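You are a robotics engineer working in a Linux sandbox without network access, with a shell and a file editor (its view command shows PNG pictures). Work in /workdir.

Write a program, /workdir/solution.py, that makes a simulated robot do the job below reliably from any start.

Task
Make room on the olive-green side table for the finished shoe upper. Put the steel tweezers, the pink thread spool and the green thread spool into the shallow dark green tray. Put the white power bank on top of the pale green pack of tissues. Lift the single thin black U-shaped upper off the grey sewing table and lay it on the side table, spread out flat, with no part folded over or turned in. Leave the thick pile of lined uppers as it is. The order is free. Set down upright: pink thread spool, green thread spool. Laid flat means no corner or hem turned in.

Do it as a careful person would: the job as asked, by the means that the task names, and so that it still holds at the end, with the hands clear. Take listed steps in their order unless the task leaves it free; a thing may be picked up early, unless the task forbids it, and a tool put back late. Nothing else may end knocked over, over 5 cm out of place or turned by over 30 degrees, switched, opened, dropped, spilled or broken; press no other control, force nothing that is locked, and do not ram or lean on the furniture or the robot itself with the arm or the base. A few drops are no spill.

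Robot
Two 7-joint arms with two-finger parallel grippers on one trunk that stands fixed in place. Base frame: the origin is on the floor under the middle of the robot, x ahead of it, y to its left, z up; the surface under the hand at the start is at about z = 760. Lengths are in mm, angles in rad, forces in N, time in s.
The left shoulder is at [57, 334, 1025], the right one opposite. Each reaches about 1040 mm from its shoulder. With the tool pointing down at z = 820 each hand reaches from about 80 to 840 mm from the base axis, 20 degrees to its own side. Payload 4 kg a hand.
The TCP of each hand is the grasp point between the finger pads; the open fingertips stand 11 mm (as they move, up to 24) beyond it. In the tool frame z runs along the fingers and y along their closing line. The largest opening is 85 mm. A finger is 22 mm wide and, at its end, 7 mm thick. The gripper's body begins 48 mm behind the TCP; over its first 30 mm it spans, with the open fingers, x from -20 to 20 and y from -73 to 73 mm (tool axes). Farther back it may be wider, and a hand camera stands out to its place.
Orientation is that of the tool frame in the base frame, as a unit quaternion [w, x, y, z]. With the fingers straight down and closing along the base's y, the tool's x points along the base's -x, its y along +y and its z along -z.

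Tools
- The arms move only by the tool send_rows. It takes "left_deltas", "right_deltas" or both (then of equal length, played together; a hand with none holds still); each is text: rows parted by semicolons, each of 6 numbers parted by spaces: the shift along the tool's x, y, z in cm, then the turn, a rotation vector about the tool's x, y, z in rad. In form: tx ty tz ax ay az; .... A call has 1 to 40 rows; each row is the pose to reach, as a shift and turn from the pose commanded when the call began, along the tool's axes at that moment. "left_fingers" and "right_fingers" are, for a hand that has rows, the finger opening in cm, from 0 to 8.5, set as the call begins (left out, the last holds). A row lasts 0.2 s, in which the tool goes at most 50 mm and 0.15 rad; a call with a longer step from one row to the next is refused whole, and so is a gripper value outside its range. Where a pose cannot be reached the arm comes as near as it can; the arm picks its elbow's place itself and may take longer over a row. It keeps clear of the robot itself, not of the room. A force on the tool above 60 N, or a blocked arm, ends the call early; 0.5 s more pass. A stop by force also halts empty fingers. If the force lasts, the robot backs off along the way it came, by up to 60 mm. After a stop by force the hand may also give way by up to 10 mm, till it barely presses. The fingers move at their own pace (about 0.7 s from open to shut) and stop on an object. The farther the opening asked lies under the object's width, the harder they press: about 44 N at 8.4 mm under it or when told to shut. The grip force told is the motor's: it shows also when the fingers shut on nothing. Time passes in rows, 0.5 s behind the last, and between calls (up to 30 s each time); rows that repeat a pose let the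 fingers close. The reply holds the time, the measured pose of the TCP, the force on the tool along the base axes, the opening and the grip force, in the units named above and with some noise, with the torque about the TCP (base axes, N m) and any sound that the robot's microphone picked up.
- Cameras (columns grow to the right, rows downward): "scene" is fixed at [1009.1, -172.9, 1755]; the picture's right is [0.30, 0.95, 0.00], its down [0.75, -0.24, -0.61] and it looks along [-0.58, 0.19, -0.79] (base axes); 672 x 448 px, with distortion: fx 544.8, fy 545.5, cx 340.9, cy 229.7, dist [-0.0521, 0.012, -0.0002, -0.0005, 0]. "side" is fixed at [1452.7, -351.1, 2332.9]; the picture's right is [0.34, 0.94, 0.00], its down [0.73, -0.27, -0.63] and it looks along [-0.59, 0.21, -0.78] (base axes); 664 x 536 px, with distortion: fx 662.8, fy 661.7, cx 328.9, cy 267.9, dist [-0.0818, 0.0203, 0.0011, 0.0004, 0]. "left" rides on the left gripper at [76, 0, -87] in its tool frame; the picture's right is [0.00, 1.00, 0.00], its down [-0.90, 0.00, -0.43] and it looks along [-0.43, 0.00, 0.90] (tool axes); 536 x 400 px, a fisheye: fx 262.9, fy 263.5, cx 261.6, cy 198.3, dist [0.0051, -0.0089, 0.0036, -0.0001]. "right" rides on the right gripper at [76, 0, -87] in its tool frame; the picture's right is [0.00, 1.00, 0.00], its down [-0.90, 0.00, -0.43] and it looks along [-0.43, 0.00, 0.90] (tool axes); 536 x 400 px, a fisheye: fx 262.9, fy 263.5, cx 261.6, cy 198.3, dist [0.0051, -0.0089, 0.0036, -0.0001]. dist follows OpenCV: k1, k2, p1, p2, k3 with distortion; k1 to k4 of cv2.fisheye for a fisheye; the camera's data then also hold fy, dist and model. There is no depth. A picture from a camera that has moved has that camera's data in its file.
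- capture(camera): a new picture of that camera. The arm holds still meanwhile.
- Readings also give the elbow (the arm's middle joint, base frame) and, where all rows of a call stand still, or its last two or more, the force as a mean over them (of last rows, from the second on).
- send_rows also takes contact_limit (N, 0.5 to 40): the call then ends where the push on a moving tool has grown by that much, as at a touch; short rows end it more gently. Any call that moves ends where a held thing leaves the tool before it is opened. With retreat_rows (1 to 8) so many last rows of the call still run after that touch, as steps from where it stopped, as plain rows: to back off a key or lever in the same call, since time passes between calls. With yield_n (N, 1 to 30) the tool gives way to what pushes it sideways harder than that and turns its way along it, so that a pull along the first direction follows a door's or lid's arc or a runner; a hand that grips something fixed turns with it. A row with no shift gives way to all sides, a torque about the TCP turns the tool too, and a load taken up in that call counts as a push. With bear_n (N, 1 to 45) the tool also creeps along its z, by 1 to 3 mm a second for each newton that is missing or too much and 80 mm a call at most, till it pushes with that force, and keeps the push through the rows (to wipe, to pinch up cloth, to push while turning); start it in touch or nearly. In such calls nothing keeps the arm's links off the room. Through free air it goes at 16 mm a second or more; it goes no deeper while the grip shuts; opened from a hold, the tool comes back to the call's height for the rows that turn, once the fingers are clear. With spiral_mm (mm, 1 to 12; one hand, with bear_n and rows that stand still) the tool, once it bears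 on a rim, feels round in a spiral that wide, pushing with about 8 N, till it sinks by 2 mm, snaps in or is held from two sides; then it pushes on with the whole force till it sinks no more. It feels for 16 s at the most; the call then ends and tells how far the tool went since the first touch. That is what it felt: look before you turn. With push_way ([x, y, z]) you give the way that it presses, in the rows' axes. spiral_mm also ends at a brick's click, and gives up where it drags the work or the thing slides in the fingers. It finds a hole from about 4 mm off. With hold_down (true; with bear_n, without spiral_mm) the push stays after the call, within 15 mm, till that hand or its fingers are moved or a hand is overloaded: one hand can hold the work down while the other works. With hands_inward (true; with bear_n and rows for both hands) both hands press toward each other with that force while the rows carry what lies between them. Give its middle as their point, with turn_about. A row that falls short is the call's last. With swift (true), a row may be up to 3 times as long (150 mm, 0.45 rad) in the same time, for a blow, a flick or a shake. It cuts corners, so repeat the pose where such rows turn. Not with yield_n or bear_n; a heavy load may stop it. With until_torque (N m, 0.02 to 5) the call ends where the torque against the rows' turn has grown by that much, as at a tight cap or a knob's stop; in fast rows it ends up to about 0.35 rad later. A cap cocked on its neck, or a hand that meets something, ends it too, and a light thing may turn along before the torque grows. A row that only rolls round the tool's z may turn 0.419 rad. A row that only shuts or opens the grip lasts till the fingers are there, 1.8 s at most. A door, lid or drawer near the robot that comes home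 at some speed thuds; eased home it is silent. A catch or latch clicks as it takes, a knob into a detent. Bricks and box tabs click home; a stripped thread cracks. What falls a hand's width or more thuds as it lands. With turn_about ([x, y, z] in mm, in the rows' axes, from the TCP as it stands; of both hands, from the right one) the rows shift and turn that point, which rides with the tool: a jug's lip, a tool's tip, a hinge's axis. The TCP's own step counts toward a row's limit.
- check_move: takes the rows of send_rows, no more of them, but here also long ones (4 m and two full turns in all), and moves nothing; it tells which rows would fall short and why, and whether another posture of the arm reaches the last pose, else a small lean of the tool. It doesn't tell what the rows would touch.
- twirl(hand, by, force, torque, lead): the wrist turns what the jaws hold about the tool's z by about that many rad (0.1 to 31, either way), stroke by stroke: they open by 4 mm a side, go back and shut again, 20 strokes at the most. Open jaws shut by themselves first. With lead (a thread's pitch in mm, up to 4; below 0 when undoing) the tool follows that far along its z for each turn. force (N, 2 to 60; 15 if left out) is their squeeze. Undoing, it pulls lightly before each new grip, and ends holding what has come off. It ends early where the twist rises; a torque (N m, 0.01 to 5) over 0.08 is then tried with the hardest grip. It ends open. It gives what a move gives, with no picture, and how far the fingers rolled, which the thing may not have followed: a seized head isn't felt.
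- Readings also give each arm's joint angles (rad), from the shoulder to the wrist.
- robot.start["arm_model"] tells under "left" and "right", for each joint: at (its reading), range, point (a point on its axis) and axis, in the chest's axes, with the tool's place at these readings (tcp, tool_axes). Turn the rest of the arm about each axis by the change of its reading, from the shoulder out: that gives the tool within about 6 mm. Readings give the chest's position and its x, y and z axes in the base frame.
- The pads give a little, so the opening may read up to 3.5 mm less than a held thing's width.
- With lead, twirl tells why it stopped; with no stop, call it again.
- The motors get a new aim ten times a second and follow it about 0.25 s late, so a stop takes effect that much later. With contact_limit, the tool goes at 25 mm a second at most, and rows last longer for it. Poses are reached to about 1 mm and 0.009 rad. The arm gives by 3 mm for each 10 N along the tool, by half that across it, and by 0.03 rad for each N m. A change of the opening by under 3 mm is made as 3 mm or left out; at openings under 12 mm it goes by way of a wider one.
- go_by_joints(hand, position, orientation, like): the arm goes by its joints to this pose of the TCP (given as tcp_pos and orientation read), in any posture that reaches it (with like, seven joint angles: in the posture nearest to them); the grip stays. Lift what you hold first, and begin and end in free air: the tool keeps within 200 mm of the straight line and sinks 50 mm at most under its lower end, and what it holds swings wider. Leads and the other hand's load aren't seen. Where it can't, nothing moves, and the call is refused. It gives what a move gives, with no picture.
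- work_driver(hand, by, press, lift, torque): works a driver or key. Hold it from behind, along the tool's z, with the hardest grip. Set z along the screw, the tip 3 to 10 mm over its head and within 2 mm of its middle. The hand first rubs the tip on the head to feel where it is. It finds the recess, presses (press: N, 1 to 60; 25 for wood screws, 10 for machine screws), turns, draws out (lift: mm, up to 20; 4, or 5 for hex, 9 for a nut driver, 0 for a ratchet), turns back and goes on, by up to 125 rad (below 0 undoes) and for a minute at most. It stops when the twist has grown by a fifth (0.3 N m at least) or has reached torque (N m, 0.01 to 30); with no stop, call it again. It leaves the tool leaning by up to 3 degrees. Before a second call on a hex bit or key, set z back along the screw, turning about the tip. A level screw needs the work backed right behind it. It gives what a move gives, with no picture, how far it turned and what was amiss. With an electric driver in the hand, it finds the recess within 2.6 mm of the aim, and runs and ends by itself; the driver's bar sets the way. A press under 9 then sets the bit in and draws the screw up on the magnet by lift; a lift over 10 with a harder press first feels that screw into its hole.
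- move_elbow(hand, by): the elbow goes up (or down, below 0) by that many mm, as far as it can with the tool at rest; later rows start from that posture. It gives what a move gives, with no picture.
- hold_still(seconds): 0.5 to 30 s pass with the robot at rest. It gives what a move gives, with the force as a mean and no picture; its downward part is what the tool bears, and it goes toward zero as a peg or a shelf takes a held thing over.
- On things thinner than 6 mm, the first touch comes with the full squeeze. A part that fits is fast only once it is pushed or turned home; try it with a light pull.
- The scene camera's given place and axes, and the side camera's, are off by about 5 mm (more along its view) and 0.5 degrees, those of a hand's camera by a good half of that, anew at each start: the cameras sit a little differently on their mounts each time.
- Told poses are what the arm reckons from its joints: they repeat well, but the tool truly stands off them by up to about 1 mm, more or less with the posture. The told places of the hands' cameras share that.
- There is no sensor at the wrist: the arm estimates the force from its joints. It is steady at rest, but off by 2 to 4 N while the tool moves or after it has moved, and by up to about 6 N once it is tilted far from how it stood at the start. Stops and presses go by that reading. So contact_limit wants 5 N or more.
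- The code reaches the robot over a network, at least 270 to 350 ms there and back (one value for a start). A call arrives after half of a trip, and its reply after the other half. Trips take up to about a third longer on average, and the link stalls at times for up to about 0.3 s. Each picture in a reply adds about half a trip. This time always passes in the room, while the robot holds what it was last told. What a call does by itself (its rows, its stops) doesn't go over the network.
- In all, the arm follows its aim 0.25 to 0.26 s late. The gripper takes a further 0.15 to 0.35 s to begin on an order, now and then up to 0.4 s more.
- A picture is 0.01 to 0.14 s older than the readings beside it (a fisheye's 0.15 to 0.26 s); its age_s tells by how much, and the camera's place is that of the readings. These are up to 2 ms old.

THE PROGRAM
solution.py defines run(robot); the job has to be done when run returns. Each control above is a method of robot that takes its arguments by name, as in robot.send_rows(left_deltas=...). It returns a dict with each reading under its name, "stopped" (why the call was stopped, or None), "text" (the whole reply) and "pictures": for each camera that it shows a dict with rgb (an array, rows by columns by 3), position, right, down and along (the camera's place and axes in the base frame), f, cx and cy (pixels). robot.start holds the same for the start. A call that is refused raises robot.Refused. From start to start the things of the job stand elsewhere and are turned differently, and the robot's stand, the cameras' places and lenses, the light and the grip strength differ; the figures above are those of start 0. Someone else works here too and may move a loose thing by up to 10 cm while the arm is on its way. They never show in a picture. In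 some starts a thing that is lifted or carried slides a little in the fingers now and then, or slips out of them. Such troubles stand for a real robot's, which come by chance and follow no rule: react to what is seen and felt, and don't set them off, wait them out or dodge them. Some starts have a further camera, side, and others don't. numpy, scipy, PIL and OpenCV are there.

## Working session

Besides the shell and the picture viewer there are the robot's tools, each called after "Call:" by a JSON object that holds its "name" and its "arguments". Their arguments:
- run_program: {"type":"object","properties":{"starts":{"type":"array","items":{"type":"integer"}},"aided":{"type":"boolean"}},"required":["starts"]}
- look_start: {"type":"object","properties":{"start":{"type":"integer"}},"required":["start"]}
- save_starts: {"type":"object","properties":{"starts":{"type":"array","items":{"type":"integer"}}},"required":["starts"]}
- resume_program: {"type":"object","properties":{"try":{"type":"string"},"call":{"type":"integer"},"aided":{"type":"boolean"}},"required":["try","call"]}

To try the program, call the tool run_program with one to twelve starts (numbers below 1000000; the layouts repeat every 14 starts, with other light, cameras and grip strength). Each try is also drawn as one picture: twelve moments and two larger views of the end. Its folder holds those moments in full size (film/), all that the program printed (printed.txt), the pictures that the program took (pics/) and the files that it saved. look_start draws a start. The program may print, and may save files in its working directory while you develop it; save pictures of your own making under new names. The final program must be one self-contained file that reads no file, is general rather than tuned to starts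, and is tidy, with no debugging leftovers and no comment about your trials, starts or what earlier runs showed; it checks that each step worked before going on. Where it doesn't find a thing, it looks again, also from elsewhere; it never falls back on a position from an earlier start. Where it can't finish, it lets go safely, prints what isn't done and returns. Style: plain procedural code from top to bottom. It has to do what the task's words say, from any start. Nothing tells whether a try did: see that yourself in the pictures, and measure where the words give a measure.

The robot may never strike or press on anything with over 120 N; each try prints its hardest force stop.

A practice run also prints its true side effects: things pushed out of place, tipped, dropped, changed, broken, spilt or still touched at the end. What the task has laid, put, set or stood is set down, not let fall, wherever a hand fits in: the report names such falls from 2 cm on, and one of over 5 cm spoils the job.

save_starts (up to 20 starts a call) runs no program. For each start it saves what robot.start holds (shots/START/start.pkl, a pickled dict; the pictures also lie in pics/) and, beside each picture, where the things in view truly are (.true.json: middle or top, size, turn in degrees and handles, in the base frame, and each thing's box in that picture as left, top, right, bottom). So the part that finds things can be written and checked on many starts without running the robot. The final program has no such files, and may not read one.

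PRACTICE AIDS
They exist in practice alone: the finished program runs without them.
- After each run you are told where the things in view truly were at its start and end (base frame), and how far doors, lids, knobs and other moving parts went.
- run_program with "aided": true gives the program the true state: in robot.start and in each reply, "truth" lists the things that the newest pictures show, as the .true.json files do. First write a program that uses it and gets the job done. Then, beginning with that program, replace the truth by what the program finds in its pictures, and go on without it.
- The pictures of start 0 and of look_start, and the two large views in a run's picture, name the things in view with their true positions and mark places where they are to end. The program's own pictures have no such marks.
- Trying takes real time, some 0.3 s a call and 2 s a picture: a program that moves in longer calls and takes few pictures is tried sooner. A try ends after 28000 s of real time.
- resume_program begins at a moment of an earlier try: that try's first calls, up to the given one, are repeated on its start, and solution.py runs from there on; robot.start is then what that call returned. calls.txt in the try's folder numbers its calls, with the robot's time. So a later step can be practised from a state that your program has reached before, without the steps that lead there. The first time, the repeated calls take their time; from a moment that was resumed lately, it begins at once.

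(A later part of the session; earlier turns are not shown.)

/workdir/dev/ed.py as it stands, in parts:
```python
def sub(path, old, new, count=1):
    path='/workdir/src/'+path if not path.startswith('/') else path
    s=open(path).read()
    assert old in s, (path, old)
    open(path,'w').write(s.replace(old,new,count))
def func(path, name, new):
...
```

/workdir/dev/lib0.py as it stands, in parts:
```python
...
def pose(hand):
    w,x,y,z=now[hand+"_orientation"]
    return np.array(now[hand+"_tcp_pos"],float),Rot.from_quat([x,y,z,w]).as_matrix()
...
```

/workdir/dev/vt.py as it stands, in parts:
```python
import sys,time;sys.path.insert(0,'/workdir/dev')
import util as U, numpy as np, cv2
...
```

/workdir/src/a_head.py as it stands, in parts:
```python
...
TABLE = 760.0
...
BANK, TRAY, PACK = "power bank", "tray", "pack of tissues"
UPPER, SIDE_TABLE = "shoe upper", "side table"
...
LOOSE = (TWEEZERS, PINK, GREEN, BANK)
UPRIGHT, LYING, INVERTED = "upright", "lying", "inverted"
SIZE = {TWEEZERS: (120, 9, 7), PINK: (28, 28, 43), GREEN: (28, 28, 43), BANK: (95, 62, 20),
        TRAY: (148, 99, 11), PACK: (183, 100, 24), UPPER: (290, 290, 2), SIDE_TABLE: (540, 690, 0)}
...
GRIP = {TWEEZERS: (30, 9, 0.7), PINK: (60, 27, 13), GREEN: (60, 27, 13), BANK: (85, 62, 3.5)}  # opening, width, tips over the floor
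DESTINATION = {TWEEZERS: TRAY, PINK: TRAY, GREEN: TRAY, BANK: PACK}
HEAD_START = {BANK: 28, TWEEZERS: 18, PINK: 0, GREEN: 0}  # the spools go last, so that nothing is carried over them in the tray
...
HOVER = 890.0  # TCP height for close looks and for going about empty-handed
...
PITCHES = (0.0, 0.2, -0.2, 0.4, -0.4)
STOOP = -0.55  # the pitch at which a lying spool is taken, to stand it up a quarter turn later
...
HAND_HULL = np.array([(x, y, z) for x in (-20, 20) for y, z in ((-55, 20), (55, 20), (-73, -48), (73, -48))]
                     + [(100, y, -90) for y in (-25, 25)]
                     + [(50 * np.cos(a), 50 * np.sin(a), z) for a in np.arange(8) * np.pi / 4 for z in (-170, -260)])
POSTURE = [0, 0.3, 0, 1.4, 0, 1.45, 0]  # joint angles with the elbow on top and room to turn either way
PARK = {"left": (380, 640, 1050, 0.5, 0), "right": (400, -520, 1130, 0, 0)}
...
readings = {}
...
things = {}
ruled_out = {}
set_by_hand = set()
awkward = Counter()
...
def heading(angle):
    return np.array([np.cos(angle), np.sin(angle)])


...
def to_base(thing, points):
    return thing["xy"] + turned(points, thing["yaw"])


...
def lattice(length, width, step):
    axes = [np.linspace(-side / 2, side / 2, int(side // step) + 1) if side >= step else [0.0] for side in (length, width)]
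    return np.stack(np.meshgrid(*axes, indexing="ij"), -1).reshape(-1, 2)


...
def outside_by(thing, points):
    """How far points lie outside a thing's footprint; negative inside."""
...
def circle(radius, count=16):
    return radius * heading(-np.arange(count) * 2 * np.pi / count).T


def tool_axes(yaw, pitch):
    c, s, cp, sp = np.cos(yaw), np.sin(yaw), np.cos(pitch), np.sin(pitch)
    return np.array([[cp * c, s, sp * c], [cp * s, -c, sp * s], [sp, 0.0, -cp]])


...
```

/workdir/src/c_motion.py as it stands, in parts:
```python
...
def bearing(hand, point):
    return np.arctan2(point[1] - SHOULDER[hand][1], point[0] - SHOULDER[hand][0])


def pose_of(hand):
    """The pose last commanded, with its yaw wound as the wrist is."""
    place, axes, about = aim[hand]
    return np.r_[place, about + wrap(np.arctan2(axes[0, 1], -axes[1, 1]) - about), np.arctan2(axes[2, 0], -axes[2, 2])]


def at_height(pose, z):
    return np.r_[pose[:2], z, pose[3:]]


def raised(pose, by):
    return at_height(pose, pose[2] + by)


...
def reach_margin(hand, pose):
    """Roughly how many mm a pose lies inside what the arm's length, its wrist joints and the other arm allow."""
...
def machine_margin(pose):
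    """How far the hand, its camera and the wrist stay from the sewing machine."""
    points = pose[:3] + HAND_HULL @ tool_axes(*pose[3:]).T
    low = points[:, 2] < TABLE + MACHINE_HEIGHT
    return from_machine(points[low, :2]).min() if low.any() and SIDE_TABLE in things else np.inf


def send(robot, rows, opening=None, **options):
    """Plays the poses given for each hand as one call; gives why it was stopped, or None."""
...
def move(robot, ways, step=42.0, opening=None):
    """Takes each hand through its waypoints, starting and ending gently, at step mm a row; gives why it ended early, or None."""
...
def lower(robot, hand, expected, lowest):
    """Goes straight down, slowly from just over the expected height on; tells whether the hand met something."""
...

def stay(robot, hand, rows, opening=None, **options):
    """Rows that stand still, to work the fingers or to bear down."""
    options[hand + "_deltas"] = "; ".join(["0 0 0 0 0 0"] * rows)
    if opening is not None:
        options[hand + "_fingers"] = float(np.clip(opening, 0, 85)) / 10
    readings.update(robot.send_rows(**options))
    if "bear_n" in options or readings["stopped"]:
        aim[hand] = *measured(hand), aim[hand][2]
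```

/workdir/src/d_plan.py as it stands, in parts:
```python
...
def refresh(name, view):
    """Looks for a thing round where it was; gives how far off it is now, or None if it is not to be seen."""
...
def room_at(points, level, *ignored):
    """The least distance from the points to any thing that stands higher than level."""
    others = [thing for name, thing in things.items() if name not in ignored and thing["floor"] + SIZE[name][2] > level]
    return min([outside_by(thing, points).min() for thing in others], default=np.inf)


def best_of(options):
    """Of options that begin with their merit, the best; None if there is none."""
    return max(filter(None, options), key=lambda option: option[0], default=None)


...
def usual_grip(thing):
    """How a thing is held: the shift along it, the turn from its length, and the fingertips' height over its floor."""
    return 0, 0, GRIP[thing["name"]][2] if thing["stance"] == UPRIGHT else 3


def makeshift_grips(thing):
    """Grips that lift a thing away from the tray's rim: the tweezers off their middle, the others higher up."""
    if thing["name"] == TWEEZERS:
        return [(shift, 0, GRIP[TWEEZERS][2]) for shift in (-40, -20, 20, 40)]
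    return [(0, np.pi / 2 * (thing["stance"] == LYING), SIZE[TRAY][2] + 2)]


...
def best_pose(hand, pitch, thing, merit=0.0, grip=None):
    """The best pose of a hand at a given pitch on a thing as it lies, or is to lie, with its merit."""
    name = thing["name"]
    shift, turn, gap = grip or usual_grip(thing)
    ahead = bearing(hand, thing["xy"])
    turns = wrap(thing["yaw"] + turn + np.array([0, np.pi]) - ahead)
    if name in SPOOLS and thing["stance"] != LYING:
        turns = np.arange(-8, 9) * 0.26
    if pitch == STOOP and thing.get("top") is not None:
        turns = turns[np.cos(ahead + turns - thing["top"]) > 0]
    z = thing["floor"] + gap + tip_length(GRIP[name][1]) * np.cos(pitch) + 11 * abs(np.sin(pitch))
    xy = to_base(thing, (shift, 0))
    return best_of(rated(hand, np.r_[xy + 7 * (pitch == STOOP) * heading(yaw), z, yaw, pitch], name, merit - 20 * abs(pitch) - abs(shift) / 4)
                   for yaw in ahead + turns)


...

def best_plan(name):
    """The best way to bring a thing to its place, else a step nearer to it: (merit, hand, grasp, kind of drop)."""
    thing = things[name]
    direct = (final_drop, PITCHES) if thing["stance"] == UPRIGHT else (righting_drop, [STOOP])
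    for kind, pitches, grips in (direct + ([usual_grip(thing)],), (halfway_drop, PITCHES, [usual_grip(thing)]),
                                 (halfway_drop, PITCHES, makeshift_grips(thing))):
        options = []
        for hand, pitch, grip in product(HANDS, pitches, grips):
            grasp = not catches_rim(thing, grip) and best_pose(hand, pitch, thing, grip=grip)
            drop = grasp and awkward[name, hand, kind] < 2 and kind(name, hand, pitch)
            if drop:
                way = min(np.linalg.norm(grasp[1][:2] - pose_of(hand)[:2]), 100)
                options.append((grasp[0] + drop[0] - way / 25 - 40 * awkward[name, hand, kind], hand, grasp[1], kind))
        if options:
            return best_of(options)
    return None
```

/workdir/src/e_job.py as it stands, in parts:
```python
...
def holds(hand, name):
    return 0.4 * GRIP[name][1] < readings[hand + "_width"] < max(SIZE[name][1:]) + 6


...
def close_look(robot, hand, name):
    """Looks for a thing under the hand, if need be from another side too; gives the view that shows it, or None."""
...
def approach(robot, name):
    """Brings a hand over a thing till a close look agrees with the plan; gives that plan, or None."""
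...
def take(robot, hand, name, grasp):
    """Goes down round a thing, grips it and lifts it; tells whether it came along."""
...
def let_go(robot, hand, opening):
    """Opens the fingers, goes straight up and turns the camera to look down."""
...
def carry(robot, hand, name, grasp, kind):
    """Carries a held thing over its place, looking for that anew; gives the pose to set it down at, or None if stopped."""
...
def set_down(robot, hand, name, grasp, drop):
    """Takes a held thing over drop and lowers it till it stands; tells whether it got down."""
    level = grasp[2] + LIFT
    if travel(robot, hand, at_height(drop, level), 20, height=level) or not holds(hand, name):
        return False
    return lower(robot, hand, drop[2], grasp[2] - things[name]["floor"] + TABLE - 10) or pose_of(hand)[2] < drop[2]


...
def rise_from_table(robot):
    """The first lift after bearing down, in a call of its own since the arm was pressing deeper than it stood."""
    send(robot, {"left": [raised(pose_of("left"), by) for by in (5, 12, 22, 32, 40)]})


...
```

```bash
cd /workdir && cat src/e_job.py
```

```text
# ---------------------------------------------------------------- the small things

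def holds(hand, name):
    return 0.4 * GRIP[name][1] < readings[hand + "_width"] < max(SIZE[name][1:]) + 6


def held_block(name):
    """Corners of a box round a held thing, in the tool frame."""
    length, width, height = SIZE[name]
    bottom = tip_length(GRIP[name][1]) + GRIP[name][2]
    return [(x, y, z) for x, y in rectangle(length + 14, width + 8) for z in (bottom + 3, bottom - height - 4)]


def close_look(robot, hand, name):
    """Looks for a thing under the hand, if need be from another side too; gives the view that shows it, or None."""
    for second in (False, True):
        if second:
            pose = pose_of(hand)
            ahead = bearing(hand, pose)
            travel(robot, hand, np.r_[pose[:2], HOVER + 50, pose[3] + np.copysign(1.2, ahead - pose[3]), max(pose[4], 0)])
        view = look(robot, hand)
        if refresh(name, view) is not None:
            return view
    return None


def approach(robot, name):
    """Brings a hand over a thing till a close look agrees with the plan; gives that plan, or None."""
    looked = None
    for _ in range(5):
        plan = best_plan(name)
        if plan is None:
            return None
        _, hand, grasp, kind = plan
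        off = np.abs(grasp - pose_of(hand))
        if looked == hand and np.hypot(*off[:2]) < 15 and (off[3] < 0.6 and off[4] < 0.1 or pose_of(hand)[2] > HOVER + 25):
            return plan
        make_way_for(robot, hand)
        if travel(robot, hand, at_height(grasp, HOVER), opening=85):
            awkward[name, hand, kind] += 1
            park(robot, [hand])
            return None
        view, looked = close_look(robot, hand, name), hand
        if view is None:
            lose(name)
            return None
        for other in LOOSE:
            if other != name and other in things and np.linalg.norm(things[other]["xy"] - grasp[:2]) < 200:
                note(spot(other, [view], things[other]["xy"], 110, -LENIENCE))
    return None


def take(robot, hand, name, grasp):
    """Goes down round a thing, grips it and lifts it; tells whether it came along."""
    if move(robot, {hand: [at_height(grasp, HOVER - 10), at_height(grasp, grasp[2] + 50)]}, 25, GRIP[name][0]):
        return False
    met = lower(robot, hand, grasp[2] if name == TWEEZERS else grasp[2] - 9, grasp[2] - (6 if name == TWEEZERS else 0))
    if pose_of(hand)[2] > grasp[2] + (SIZE[PACK][2] if name == BANK else 10):
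        return False
    if met:
        send(robot, {hand: [raised(pose_of(hand), 1.5)] * 2})
    stay(robot, hand, 2, 0)
    return holds(hand, name) and not move(robot, {hand: [raised(pose_of(hand), LIFT)]}, 15) and holds(hand, name)


def let_go(robot, hand, opening):
    """Opens the fingers, goes straight up and turns the camera to look down."""
    stay(robot, hand, 2, opening)
    pose = pose_of(hand)
    pose[2] = max(pose[2], HOVER)
    move(robot, {hand: [pose]}, 20)
    move(robot, {hand: [np.r_[pose[:4], pose[4] if pose[4] < 0.5 else 0]]}, opening=85)


def carry(robot, hand, name, grasp, kind):
    """Carries a held thing over its place, looking for that anew; gives the pose to set it down at, or None if stopped."""
    level = grasp[2] + LIFT
    for rise in (0, 60, 60, 100, None):
        drop = rise is not None and kind(name, hand, grasp[4])
        if not drop:
            kind = halfway_drop
            drop = kind(name, hand, grasp[4]) or (0, grasp)
        if travel(robot, hand, at_height(drop[1], level + (rise or 0)), 30, height=level) or not holds(hand, name):
            return None
        if kind is not final_drop:
            return drop[1]
        moved = refresh(DESTINATION[name], look(robot, hand, held_block(name)))
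        drop = moved is not None and moved < 12 and kind(name, hand, grasp[4])
        if drop:
            return drop[1]


def set_down(robot, hand, name, grasp, drop):
    """Takes a held thing over drop and lowers it till it stands; tells whether it got down."""
    level = grasp[2] + LIFT
    if travel(robot, hand, at_height(drop, level), 20, height=level) or not holds(hand, name):
        return False
    return lower(robot, hand, drop[2], grasp[2] - things[name]["floor"] + TABLE - 10) or pose_of(hand)[2] < drop[2]


def shift(robot, name):
    """One attempt to bring a thing to its place, or nearer to it; ends with a look at where it came to lie."""
    plan = approach(robot, name)
    if plan is None:
        return
    _, hand, grasp, kind = plan
    set_by_hand.discard(name)
    drop = carry(robot, hand, name, grasp, kind) if take(robot, hand, name, grasp) else None
    if drop is not None and set_down(robot, hand, name, grasp, drop) and holds(hand, name):
        set_by_hand.add(name)
    else:
        stay(robot, hand, 2)
        if holds(hand, name):
            awkward[name, hand, kind] += 1
            set_down(robot, hand, name, grasp, grasp)
    let_go(robot, hand, max(GRIP[name][1] + 16, readings[hand + "_width"] + 16 * holds(hand, name)))
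    ruled_out.pop(name, None)
    things[name].update(xy=pose_of(hand)[:2], top=None)
    view = close_look(robot, hand, name)
    if view is None:
        del things[name]
    elif outside_by(things[DESTINATION[name]], things[name]["xy"]) < 0:
        refresh(DESTINATION[name], view)


def clear_side_table(robot):
    attempts = dict.fromkeys(LOOSE, 0)
    while True:
        waiting = [name for name in LOOSE if not in_place(name) and attempts[name] < 8]
        if not waiting:
            return
        missing = [name for name in dict.fromkeys([DESTINATION[name] for name in waiting] + waiting) if name not in things]
        if missing:
            search(robot, missing)
        plans = {name: name in things and DESTINATION[name] in things and best_plan(name) for name in waiting}
        for name in waiting:
            if not plans[name]:
                attempts[name] += 4
        if any(plans.values()):
            name = max(filter(plans.get, plans), key=lambda name: plans[name][0] - 5 * attempts[name] + HEAD_START[name])
            attempts[name] += 1
            shift(robot, name)


def inspect(robot):
    """Looks over the tray and the pack anew, and forgets what is no longer to be seen there."""
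    for holder in (PACK, TRAY):
        if holder in things:
            hand = min(HANDS, key=lambda hand: np.linalg.norm(things[holder]["xy"] - SHOULDER[hand][:2]))
            make_way_for(robot, hand)
            travel(robot, hand, overlook(hand, things[holder]["xy"], HOVER + 20), opening=85)
            view = close_look(robot, hand, holder)
            if view is None:
                del things[holder]
            for name in LOOSE:
                if view and DESTINATION[name] == holder and name in things and refresh(name, view) is None:
                    del things[name]


# ---------------------------------------------------------------- the shoe upper

def upper_in_place():
    return UPPER in things and things[UPPER].get("flat") and outside_by(things[SIDE_TABLE], to_base(things[UPPER], UPPER_OUTLINE)).max() < -40


def examine_upper(robot):
    """Looks down on the upper and records its pose, whether it lies flat and where it can be pinched; tells whether it was seen."""
    make_way_for(robot, "left")
    for _ in range(3):
        centre = things[UPPER]["xy"]
        travel(robot, "left", overlook("left", centre, 1030), opening=85)
        view = look(robot, "left")
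        points, depth, core = black_patch(view, centre)
        if core.sum() < 300:
            lose(UPPER)
            return False
        things[UPPER]["xy"] = middle = points[core].mean(0)
        if np.linalg.norm(middle - centre) < 35:
            break
    upper = find(UPPER, [view], middle, 60)
    gap = cKDTree(points).query(to_base(upper, along_outline(UPPER_OUTLINE, 4)[0]))[0].max()
    flat = upper["score"] > 0.8 and gap < 20
    things[UPPER] = dict(upper, xy=upper["xy"] if flat else middle, flat=flat, toe=upper if flat else find_toe(view, middle),
                         rim=points[core & (depth > min(32, depth[core].max() - 4))])
    return True


def pinch_plan(by_toe, attempt):
    """Where to pinch the upper so that the fold runs across it: (pose, the side of the hand that it will hang on), or None.

    With its toe hidden, it is taken at one far end or another, to hang out and show the toe the next time.
    """
    upper = things[UPPER]
    if by_toe:
        xy, onward = to_base(upper["toe"], PINCH_AT), upper["toe"]["yaw"]
    else:
        out = upper["rim"] - upper["xy"]
        far = np.argmax(np.linalg.norm(out, axis=1) + 0.4 * out @ heading(2.4 * attempt))
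        xy, onward = upper["rim"][far], np.arctan2(-out[far, 1], -out[far, 0])
    ahead = bearing("left", xy)
    for pitch in np.array([0, 1, -1, 2, -2, 3, -3, 4, -4, 5, -5]) / 10:
        for side in sorted((1, -1), key=lambda side: abs(wrap(onward - side * np.pi / 2 - ahead))):
            z = TABLE + SIZE[UPPER][2] + tip_length(PINCH_OPENING) * np.cos(pitch) + 11 * abs(np.sin(pitch))
            pose = np.r_[xy, z, ahead + wrap(onward - side * np.pi / 2 - ahead), pitch]
            pose[:2] -= tip_length(PINCH_OPENING) * tool_axes(*pose[3:])[:2, 2]
            if min(reach_margin("left", pose), reach_margin("left", raised(pose, 60))) > 5:
                return pose, side
    return None


def has_cloth():
    return 1.5 < readings["left_width"] < 20


def rise_from_table(robot):
    """The first lift after bearing down, in a call of its own since the arm was pressing deeper than it stood."""
    send(robot, {"left": [raised(pose_of("left"), by) for by in (5, 12, 22, 32, 40)]})


def pinch_up(robot, pinch):
    """Pinches a fold of the upper and lifts it till it hangs; tells whether it came along."""
    if travel(robot, "left", raised(pinch, 14), opening=PINCH_OPENING, height=pinch[2] + 60):
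        return False
    if not lower(robot, "left", pinch[2], pinch[2] - 9):
        return False
    stay(robot, "left", 4, bear_n=10)
    stay(robot, "left", 8, 0, bear_n=10)
    rise_from_table(robot)
    toward = things[SIDE_TABLE]["xy"] - pinch[:2]
    top = 0.6 * pinch[:2] + 0.4 * things[UPPER]["xy"] + toward * min(120 / np.linalg.norm(toward), 1) - SHOULDER["left"][:2]
    top = SHOULDER["left"][:2] + top * np.clip(np.linalg.norm(top), 330, 630) / np.linalg.norm(top)
    return has_cloth() and not move(robot, {"left": [np.r_[top, HANGING, pinch[3], 0]]}, 25) and has_cloth()


def lay_down(robot, side):
    """Trails the hanging upper onto the side table, far end first, and strokes the pinched fold open."""
    table = things[SIDE_TABLE]
    way = [np.r_[to_base(table, (-15, 50 + side * offset)), z, table["yaw"], 0] for offset, z in LAYING]
    if travel(robot, "left", way[0], 25) or not has_cloth() or move(robot, {"left": way[1:]}, 16) or not has_cloth():
        return
    lower(robot, "left", TABLE + 26, TABLE + 20)
    for opening in (None, 25, 45, 60, 75):
        stay(robot, "left", 3, opening, bear_n=6)
    rise_from_table(robot)


def side_table_clear():
    return all(outside_by(things[SIDE_TABLE], things[name]["xy"]) > 0 for name in LOOSE if name in things)


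def move_upper(robot):
    """Lays the upper on the side table, again and again till a look shows it flat there."""
    by_toe = 0
    for attempt in range(10):
        if UPPER not in things:
            search(robot, [UPPER])
        if UPPER not in things:
            return
        if not examine_upper(robot):
            continue
        if upper_in_place() or attempt == 9:
            return
        by_toe = by_toe + 1 if things[UPPER]["flat"] or things[UPPER]["toe"] and by_toe < 2 else 0
        plan = pinch_plan(by_toe, attempt)
        if plan:
            if pinch_up(robot, plan[0]):
                lay_down(robot, plan[1])
                things[UPPER]["xy"] = pose_of("left")[:2] + 100 * heading(pose_of("left")[3] + plan[1] * np.pi / 2)
            put_down(robot, "left")


# ---------------------------------------------------------------- the job

def put_down(robot, hand):
    """Sets down whatever the hand still holds, and takes the hand up and away from it."""
    if 1.5 < readings[hand + "_width"] < 70 and readings[hand + "_finger_force"] > 10:
        lower(robot, hand, TABLE + 60, TABLE + 15)
    let_go(robot, hand, 85)


def undone():
    return [name for name in LOOSE if not in_place(name)] + ([] if upper_in_place() else [UPPER])


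def work(robot):
    survey(robot)
    for _ in range(3 if SIDE_TABLE in things else 0):
        awkward.clear()
        clear_side_table(robot)
        if side_table_clear():
            move_upper(robot)
        inspect(robot)
        if not undone():
            return


def run(robot):
    readings.update(robot.start)
    try:
        work(robot)
    except robot.Refused as refusal:
        print("A call was refused:", refusal)
        for hand in HANDS:
            put_down(robot, hand)
    park(robot, HANDS)
    print("Not done: " + ", ".join(undone()) if undone() else "All done.")
```

```bash
cd /workdir && cp -r src dev/src_bak3 && cat dev/ed.py dev/xbase.py dev/x10.py dev/trace.py dev/sm.sh; cat dev/tp.py | head -60
```

```text
def sub(path, old, new, count=1):
    path='/workdir/src/'+path if not path.startswith('/') else path
    s=open(path).read()
    assert old in s, (path, old)
    open(path,'w').write(s.replace(old,new,count))
def func(path, name, new):
    import re
    path='/workdir/src/'+path
    s=open(path).read()
    m=re.search(r'^def %s\(.*?(?=\n\n\n|\Z)'%name, s, re.S|re.M)
    assert m, name
    tail=s[m.end():]
    open(path,'w').write(s[:m.start()]+new.strip('\n')+(tail if tail else '\n'))


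def xinit(robot):
    readings.update(robot.start)
    for hand, sense in zip(HANDS, (-1, 1)):
        place, axes = measured(hand)
        aim[hand] = place, axes, bearing(hand, place) + sense * readings[hand + "_joint angles"][6]
    xtruth(robot.start['truth'])
    move(robot, {h: route(h, PARK[h], 1090) for h in HANDS})
def xtruth(tr):
    sp = [PINK, GREEN]
    for t in tr:
        n = {v: k for k, v in _KEY.items()}.get(t['name'], t['name'])
        if t['name'] == 'thread spool': n = sp.pop(0)
        if n == SIDE_TABLE: things[n] = dict(name=n, xy=np.array(t['top'][:2]) + (14, -50), yaw=0., stance='upright', floor=TABLE)
        elif n == UPPER:
            oc = np.array(t['own_corners']); d = oc[3] - oc[2]
            things[n] = dict(name=n, xy=np.array(t['centre'][:2]), yaw=np.arctan2(-d[0], d[1]), stance='upright', floor=TABLE, t=t)
        elif n in SIZE: things[n] = dict(name=n, xy=np.array(t['centre'][:2]), yaw=np.radians(t['yaw'] + (90 if n in (BANK, PACK) else 0)), stance=[UPRIGHT,LYING,INVERTED][round(t['tilt']/90)], floor=TABLE)
def xsee(robot, cam='scene'):
    xtruth(robot.capture(camera=cam)['truth']); t = things[UPPER]['t']
    return 'c %s top %s open %s' % (t['centre'], t['top_z'], t['lies_open'])
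def extra(): return ' '.join(l for l in readings['text'].split('\n') if not l.startswith(('left_', 'right_', 'time', 'chest', 'truth')))[:200]

# own faults: the bank let fall over the pack's edge (twice, different ways) and over the tray; then stop
_n = [0]
_set_down = set_down
def set_down(robot, hand, name, grasp, drop):
    if name == BANK and outside_by(things[PACK], drop[:2]) < 0 and _n[0] < 3:
        _n[0] += 1; P = things[PACK]; p = pose_of(hand)
        toward = things[TRAY]['xy'] + (60, 0) - P['xy']; toward /= np.linalg.norm(toward)
        xy = next(P['xy'] + toward * d for d in range(300) if outside_by(P, P['xy'] + toward * d) > (12, 25, 0)[_n[0] - 1]) if _n[0] < 3 else things[TRAY]['xy'] + (0, 20)
        yaw = p[3] + (0, 0.7, 0.3)[_n[0] - 1]
        _say('FAULT bank', _n[0]); move(robot, {hand: [np.r_[xy, p[2], yaw, p[4]]]}); stay(robot, hand, 3, 80)
        return False
    return _set_down(robot, hand, name, grasp, drop)
def work(robot):
    global LOOSE
    survey(robot)
    for _ in range(9):
        if BANK not in things: search(robot, [BANK])
        if BANK in things and not in_place(BANK): shift(robot, BANK)


# ======== development tracing (not part of the final program)
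import pickle, time, functools
np.set_printoptions(suppress=True, linewidth=220, precision=2)
_log, _out, _truth, _views, _joints = [], None, [], [], []
def _say(*a):
    global _out
    if _out is None: _out = open('out.txt', 'w', buffering=1)
    print('%6.1f' % readings.get('time', 0), *a, file=_out)
def _fmt(v):
    if isinstance(v, dict) and 'xy' in v: return '<%s %.0f,%.0f yaw %.0f%s%s s%.2f v%.2f>' % (v['name'][:6], *v['xy'], np.degrees(v['yaw']), ('' if v['stance'] == UPRIGHT else ' ' + v['stance'].upper()), ' hi' * (v['floor'] > 765), v.get('score', 0), v.get('seen', 0))
    if isinstance(v, np.ndarray): return '[' + ' '.join(('%.0f' if abs(x) > 7 else '%.2f') % x for x in v.ravel()[:7]) + ']'
    if isinstance(v, (float, np.floating)): return '%.1f' % v
    if isinstance(v, (tuple, list)): return '(' + ' '.join(map(_fmt, v)) + ')'
    if callable(v): return getattr(v, '__name__', '?')
    if isinstance(v, dict): return 'view' if 'rgb' in v else '{..}'
    return str(v) if isinstance(v, (str, int, bool, np.bool_, type(None))) else ''
def _trace(name, args=True, state=False):
    if name not in globals(): return
    f = globals()[name]
    @functools.wraps(f)
    def g(*a, **k):
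        r = f(*a, **k)
        h = next((x for x in a if isinstance(x, str) and x in HANDS), None)
        _say(name, *([_fmt(x) for x in a if not (isinstance(x, list) and x and isinstance(x[0], dict))] if args else [a[0]]), '->', _fmt(r),
             *(['| z %.1f w %.1f F' % (readings[h + '_tcp_pos'][2], readings[h + '_width']), readings[h + '_contact_force']] if state and h else []))
        return r
    globals()[name] = g
_look = look
def look(robot, hand, held=None):
    r = robot.capture(camera=hand); v = make_view(hand, r['pictures'][hand], held); v['truth'] = r.get('truth'); _truth[:] = r.get('truth') or []
    q = {k: x for k, x in v.items() if k != 'clear'}
    q.update(rgb=cv2.imencode('.png', v['rgb'])[1], held=held, time=readings['time'], things={n: dict(t) for n, t in things.items()}, mounts=dict(mounts), olive=dict(olive))
    _views[:] = [v]; _log.append(q); pickle.dump(_log, open('log.pkl', 'wb'))
    _say('look#%d' % (len(_log) - 1), hand, _fmt(pose_of(hand)))
    return v
_send = send
def send(robot, rows, opening=None, **o):
    r = _send(robot, rows, opening, **o)
    for h, p in rows.items():
        _joints.append(readings[h + '_joint angles'])
        e = np.linalg.norm(measured(h)[0] - p[-1][:3]) * (len(p) != 5 or 'reach' in readings['text'])
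        if (r and not ('contact_limit' in o and 'touch' in r.lower() + 'touch' and 'left' not in r.lower().replace('left hand', '').replace('left arm', ''))) or (e > 4 and not r and 'bear_n' not in o):
            _say('!! send', h, 'err %.0f' % e, _fmt(p[-1]), 'w', readings[h + '_width'], r, readings[h + '_joint angles'], '|', ' '.join(l for l in readings['text'].split('\n') if not l.startswith(('left_', 'right_', 'time', 'chest', 'truth')))[:260] if not r else '')
    return r
_KEY = {TWEEZERS: 'tweezers', PINK: 'thread spool', GREEN: 'thread spool', BANK: 'power bank', TRAY: 'bobbin tray', PACK: 'pack of tissues', UPPER: 'shoe upper'}
_spot = spot
def spot(name, views, centre, extent, lenience=0.0):
    f = _spot(name, views, centre, extent, 9)
    ok = f and f['score'] > LEAST_SCORE[name] - lenience - 0.15 * (name == BANK and f['floor'] > TABLE)
    ts = [t for v in views for t in (v.get('truth') or []) if t['name'] == _KEY[name]]
    t = min(ts, key=lambda t: np.linalg.norm(np.array(t['centre'][:2]) - (f['xy'] if f else centre)), default=None)
    e = '' if t is None else 'true %s' % t['centre'] if not ok else 'err %+.0f %+.0f' % tuple(f['xy'] - t['centre'][:2])
    if t and name == UPPER: e += ' open %s top %s' % (t['lies_open'], t['top_z'])
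    if t and t.get('tilt', 0) > 3: e += ' tilt %s' % t['tilt']
    if lenience >= 0 or (ok and t and np.linalg.norm(f['xy'] - t['centre'][:2]) > 6): _say('  spot', '' if ok else 'NONE ' + name, _fmt(f), e)
    return f if ok else None
for _n in ('straighten', 'approach', 'search', 'lose', 'pinch_plan', 'top_end'): _trace(_n)
for _n in ('take', 'carry', 'lower', 'pinch_up', 'lay_down'): _trace(_n, state=True)
_examine = examine_upper
def examine_upper(robot):
    r = _examine(robot); t = next((t for t in _truth if t['name'] == 'shoe upper'), None)
    if r:
        u = things[UPPER]; v = _views[-1]; pts = black_patch(v, u['xy'])[0]
        gap = cKDTree(pts).query(to_base(u, along_outline(UPPER_OUTLINE, 4)[0]))[0].max()
        _say('examine', _fmt(u), 'flat', u['flat'], 'gap %.0f' % gap, 'toe', u['toe'] and '%.2f' % u['toe']['score'], t and 'true %s open %s top %s' % (t['centre'], t['lies_open'], t['top_z']))
    return r
_run = run
def run(robot):
    try:
        _run(robot)
    finally:
        _say('joints', np.min(_joints, 0), np.max(_joints, 0))
        _say('end cpu %.0f' % time.process_time(), *[_fmt(t) for t in things.values()])
#!/bin/bash
# sm.sh RUN : short summary of traced runs
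for d in /workdir/runs/$1_start*; do echo "== $(basename $d) $(tail -1 $d/printed.txt | cut -c1-80)"; grep -E "!!|-> None|NONE|take.*False|lower.*left.*xx|LYING|INVERTED|examine|lose|search|half|righting|pinch_up.*False" $d/out.txt | grep -v "lay_down\|top_end" | cut -c1-${2:-170} | head -${3:-14}; done
from vt import *
M=module(('a_head','b_vision','c_motion','d_plan','e_job'))
seen=set()
for s in range(60):
    st=U.load(s);T=U.truth_of(s);M.things.clear()
    try:
        for n in KEY:
            xy,yaw=true_pose(T,n);M.things[n]=dict(name=n,xy=np.array(xy,float)+((14,5) if n=='side table' else 0),yaw=yaw,stance='upright',floor=760.)
    except KeyError as e: print(s,'no',e);continue
    k=tuple(M.things['tray']['xy'])+tuple(M.things['tweezers']['xy'])
    if k in seen: continue
    seen.add(k)
    M.pose_of=lambda h:np.array(M.PARK[h],float)
    t=time.time();o=[]
    for n in M.LOOSE:
        p=M.best_plan(n)
        o.append('%s %s'%(n[:4],'NONE' if p is None else '%3.0f %s %+.1f %s'%(p[0],p[1][0],p[2][4],p[3].__name__[:4])))

    print(s,' | '.join(o),'t=%.1f'%(time.time()-t))
```

```bash
cd /workdir && cat > /tmp/e1.py <<'EOF'
import sys; sys.path.insert(0,'/workdir/dev')
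from ed import *
func('d_plan.py','rated','''
def rated(hand, pose, name, merit, floor=TABLE):
    """A pose with its merit for reach, ease of the wrist and room round the hand; None if it can't be taken."""
    margin = min(reach_margin(hand, pose), reach_margin(hand, at_height(pose, HOVER)), machine_margin(pose))
    if margin < 0:
        return None
    half = GRIP[name][0] / 2
    fingers = [(x, side * (half + y), z) for x in (-12, 0, 12) for side in (-1, 1) for y, z in FINGER_PROFILE]
    points = pose[:3] + np.vstack([fingers, HAND_HULL[HAND_HULL[:, 2] < 0]]) @ tool_axes(*pose[3:]).T
    rooms = {}
    for other, thing in things.items():
        top = thing["floor"] + SIZE[other][2]
        low = points[:, 2] < top + 8
        if other in LOOSE + (PACK,) and other != name and top > floor and low.any():
            rooms[other] = outside_by(thing, points[low, :2]).min()
    if rooms.get(PACK, np.inf) < 1:
        return None
    room = min(rooms.values(), default=np.inf)
    ease = abs(pose[3] - bearing(hand, pose)) + abs(pose[3] - pose_of(hand)[3])
    return merit + min(margin, 40) / 4 + 1.5 * min(room, 15) + 6 * min(room - 4, 0) - 2 * ease, pose
''')
sub('d_plan.py','''    return best_of(rated(hand, np.r_[xy + 7 * (pitch == STOOP) * heading(yaw), z, yaw, pitch], name, merit - 20 * abs(pitch) - abs(shift) / 4)
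                   for yaw in ahead + turns)''','''    poses = [np.r_[xy + 7 * (pitch == STOOP) * heading(yaw), z, yaw, pitch] for yaw in ahead + turns]
    return best_of(rated(hand, pose, name, merit - 20 * abs(pitch) - abs(shift) / 4, thing["floor"]) for pose in poses)''')
sub('d_plan.py','''def best_plan(name):''','''def drag_end(name, hand, pitch):
    """The best pose to which to draw a thing by its top, so that the fingers then fit in beside it."""
    thing = things[name]
    needed = to_base(thing, lattice(SIZE[name][0], GRIP[name][0] + 14, 12))
    merit, way = best_of((room_at(needed + way, TABLE, name, UPPER), way) for way in circle(45))
    return best_pose(hand, pitch, dict(thing, xy=thing["xy"] + way), merit, FROM_ABOVE)


def best_plan(name):''')
sub('d_plan.py','''    direct = (final_drop, PITCHES) if thing["stance"] == UPRIGHT else (righting_drop, [STOOP])
    for kind, pitches, grips in (direct + ([usual_grip(thing)],), (halfway_drop, PITCHES, [usual_grip(thing)]),
                                 (halfway_drop, PITCHES, makeshift_grips(thing))):
''','''    usual = [usual_grip(thing)]
    tiers = [(final_drop, PITCHES, usual) if thing["stance"] == UPRIGHT else (righting_drop, [STOOP], usual),
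             (halfway_drop, PITCHES, usual),
             (halfway_drop, PITCHES, makeshift_grips(thing)),
             (drag_end, PITCHES, [FROM_ABOVE])]
    for kind, pitches, grips in tiers:
''')
sub('a_head.py','''POSTURE =''','''FINGER_PROFILE = [(0, 22), (8, 22), (18, -20)]  # outward from a finger's pad, and along the tool
POSTURE =''')
sub('a_head.py','''DESTINATION =''','''FROM_ABOVE = (0, 0, 40)  # the grip from which the fingertips go down on top of a thing
DESTINATION =''')
sub('e_job.py','''def rise_from_table(robot):
    """The first lift after bearing down, in a call of its own since the arm was pressing deeper than it stood."""
    send(robot, {"left": [raised(pose_of("left"), by) for by in (5, 12, 22, 32, 40)]})


''','')
sub('e_job.py','rise_from_table(robot)','ease_off(robot, "left")',5)
sub('c_motion.py','''def stay(robot''','''def ease_off(robot, hand):
    """The first lift after bearing down, in a call of its own since the arm was pressing deeper than it stood."""
    send(robot, {hand: [raised(pose_of(hand), by) for by in (5, 12, 22, 32, 40)]})


def stay(robot''')
func('e_job.py','shift','''
def transfer(robot, hand, name, grasp, kind):
    """Takes a thing, carries it and sets it down; puts it back if it can't be brought there."""
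    drop = carry(robot, hand, name, grasp, kind) if take(robot, hand, name, grasp) else None
    if drop is not None and set_down(robot, hand, name, grasp, drop) and holds(hand, name):
        set_by_hand.add(name)
        return
    stay(robot, hand, 2)
    if holds(hand, name):
        awkward[name, hand, kind] += 1
        set_down(robot, hand, name, grasp, grasp)


def drag(robot, hand, name, start):
    """Bears down on a thing with the fingertips and draws it along the table."""
    _, end = drag_end(name, hand, start[4])
    if move(robot, {hand: [raised(start, 20)]}, 25, GRIP[name][1] / 2):
        return
    if lower(robot, hand, start[2], start[2] - FROM_ABOVE[2]):
        way = np.r_[end[:2] - start[:2], 0, 0, 0]
        send(robot, {hand: [pose_of(hand) + share * way for share in np.linspace(0, 1, 18)]}, bear_n=8)
        ease_off(robot, hand)


def shift(robot, name):
    """One attempt to bring a thing to its place, or nearer to it; ends with a look at where it came to lie."""
    plan = approach(robot, name)
    if plan is None:
        return
    _, hand, grasp, kind = plan
    set_by_hand.discard(name)
    if kind is drag_end:
        drag(robot, hand, name, grasp)
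    else:
        transfer(robot, hand, name, grasp, kind)
    let_go(robot, hand, max(GRIP[name][1] + 16, readings[hand + "_width"] + 16 * holds(hand, name)))
    ruled_out.pop(name, None)
    things[name].update(xy=pose_of(hand)[:2], top=None)
    view = close_look(robot, hand, name)
    if view is None:
        del things[name]
    elif outside_by(things[DESTINATION[name]], things[name]["xy"]) < 0:
        refresh(DESTINATION[name], view)
''')
sub('/workdir/dev/trace.py',"('take', 'carry',","('drag', 'take', 'carry',")
EOF
python /tmp/e1.py && cd dev && timeout 500 python tp.py | head -20; cd .. && dev/bx.sh x10
```

```text
0 twee  37 l +0.2 fina | pink  49 r -0.2 fina | gree  51 r +0.0 fina | powe  54 r +0.0 fina t=0.6
1 twee  55 l +0.0 fina | pink  42 l -0.2 fina | gree  56 l +0.0 fina | powe  47 r +0.0 fina t=0.4
2 twee  47 l +0.2 fina | pink  50 l +0.2 fina | gree  56 l +0.0 fina | powe  54 l +0.0 half t=0.5
3 twee  57 r +0.0 fina | pink  58 l +0.0 fina | gree  58 l +0.0 fina | powe  42 l +0.0 fina t=0.4
4 twee  30 l -0.4 fina | pink  53 r +0.0 fina | gree  52 l +0.0 fina | powe  50 r +0.0 fina t=0.3
5 twee  56 r +0.0 fina | pink  45 l +0.2 fina | gree  49 l +0.2 fina | powe  31 l +0.0 half t=0.3
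6 twee  55 r +0.0 fina | pink  58 l +0.0 fina | gree  50 l +0.0 fina | powe  45 r +0.0 fina t=0.3
7 twee  55 l +0.0 fina | pink  57 l +0.0 fina | gree  58 l +0.0 fina | powe  55 r +0.0 fina t=0.3
8 twee  54 l +0.0 fina | pink  57 l +0.0 fina | gree  58 l +0.0 fina | powe  41 r +0.0 fina t=0.3
9 twee  50 r +0.0 fina | pink  37 r +0.4 fina | gree  54 r +0.0 fina | powe  41 r +0.0 fina t=0.3
10 twee  49 l +0.0 fina | pink  58 l +0.0 fina | gree  58 l +0.0 fina | powe  45 l +0.2 fina t=0.3
11 twee  55 r +0.0 fina | pink  57 l +0.0 fina | gree  57 l +0.0 fina | powe  56 r +0.0 fina t=0.5
12 twee  54 r +0.0 fina | pink  46 l +0.2 fina | gree  49 l +0.0 fina | powe  48 r +0.0 fina t=0.4
13 twee  54 r +0.0 fina | pink  57 l +0.0 fina | gree  57 l +0.0 fina | powe  54 r +0.0 fina t=0.4
```

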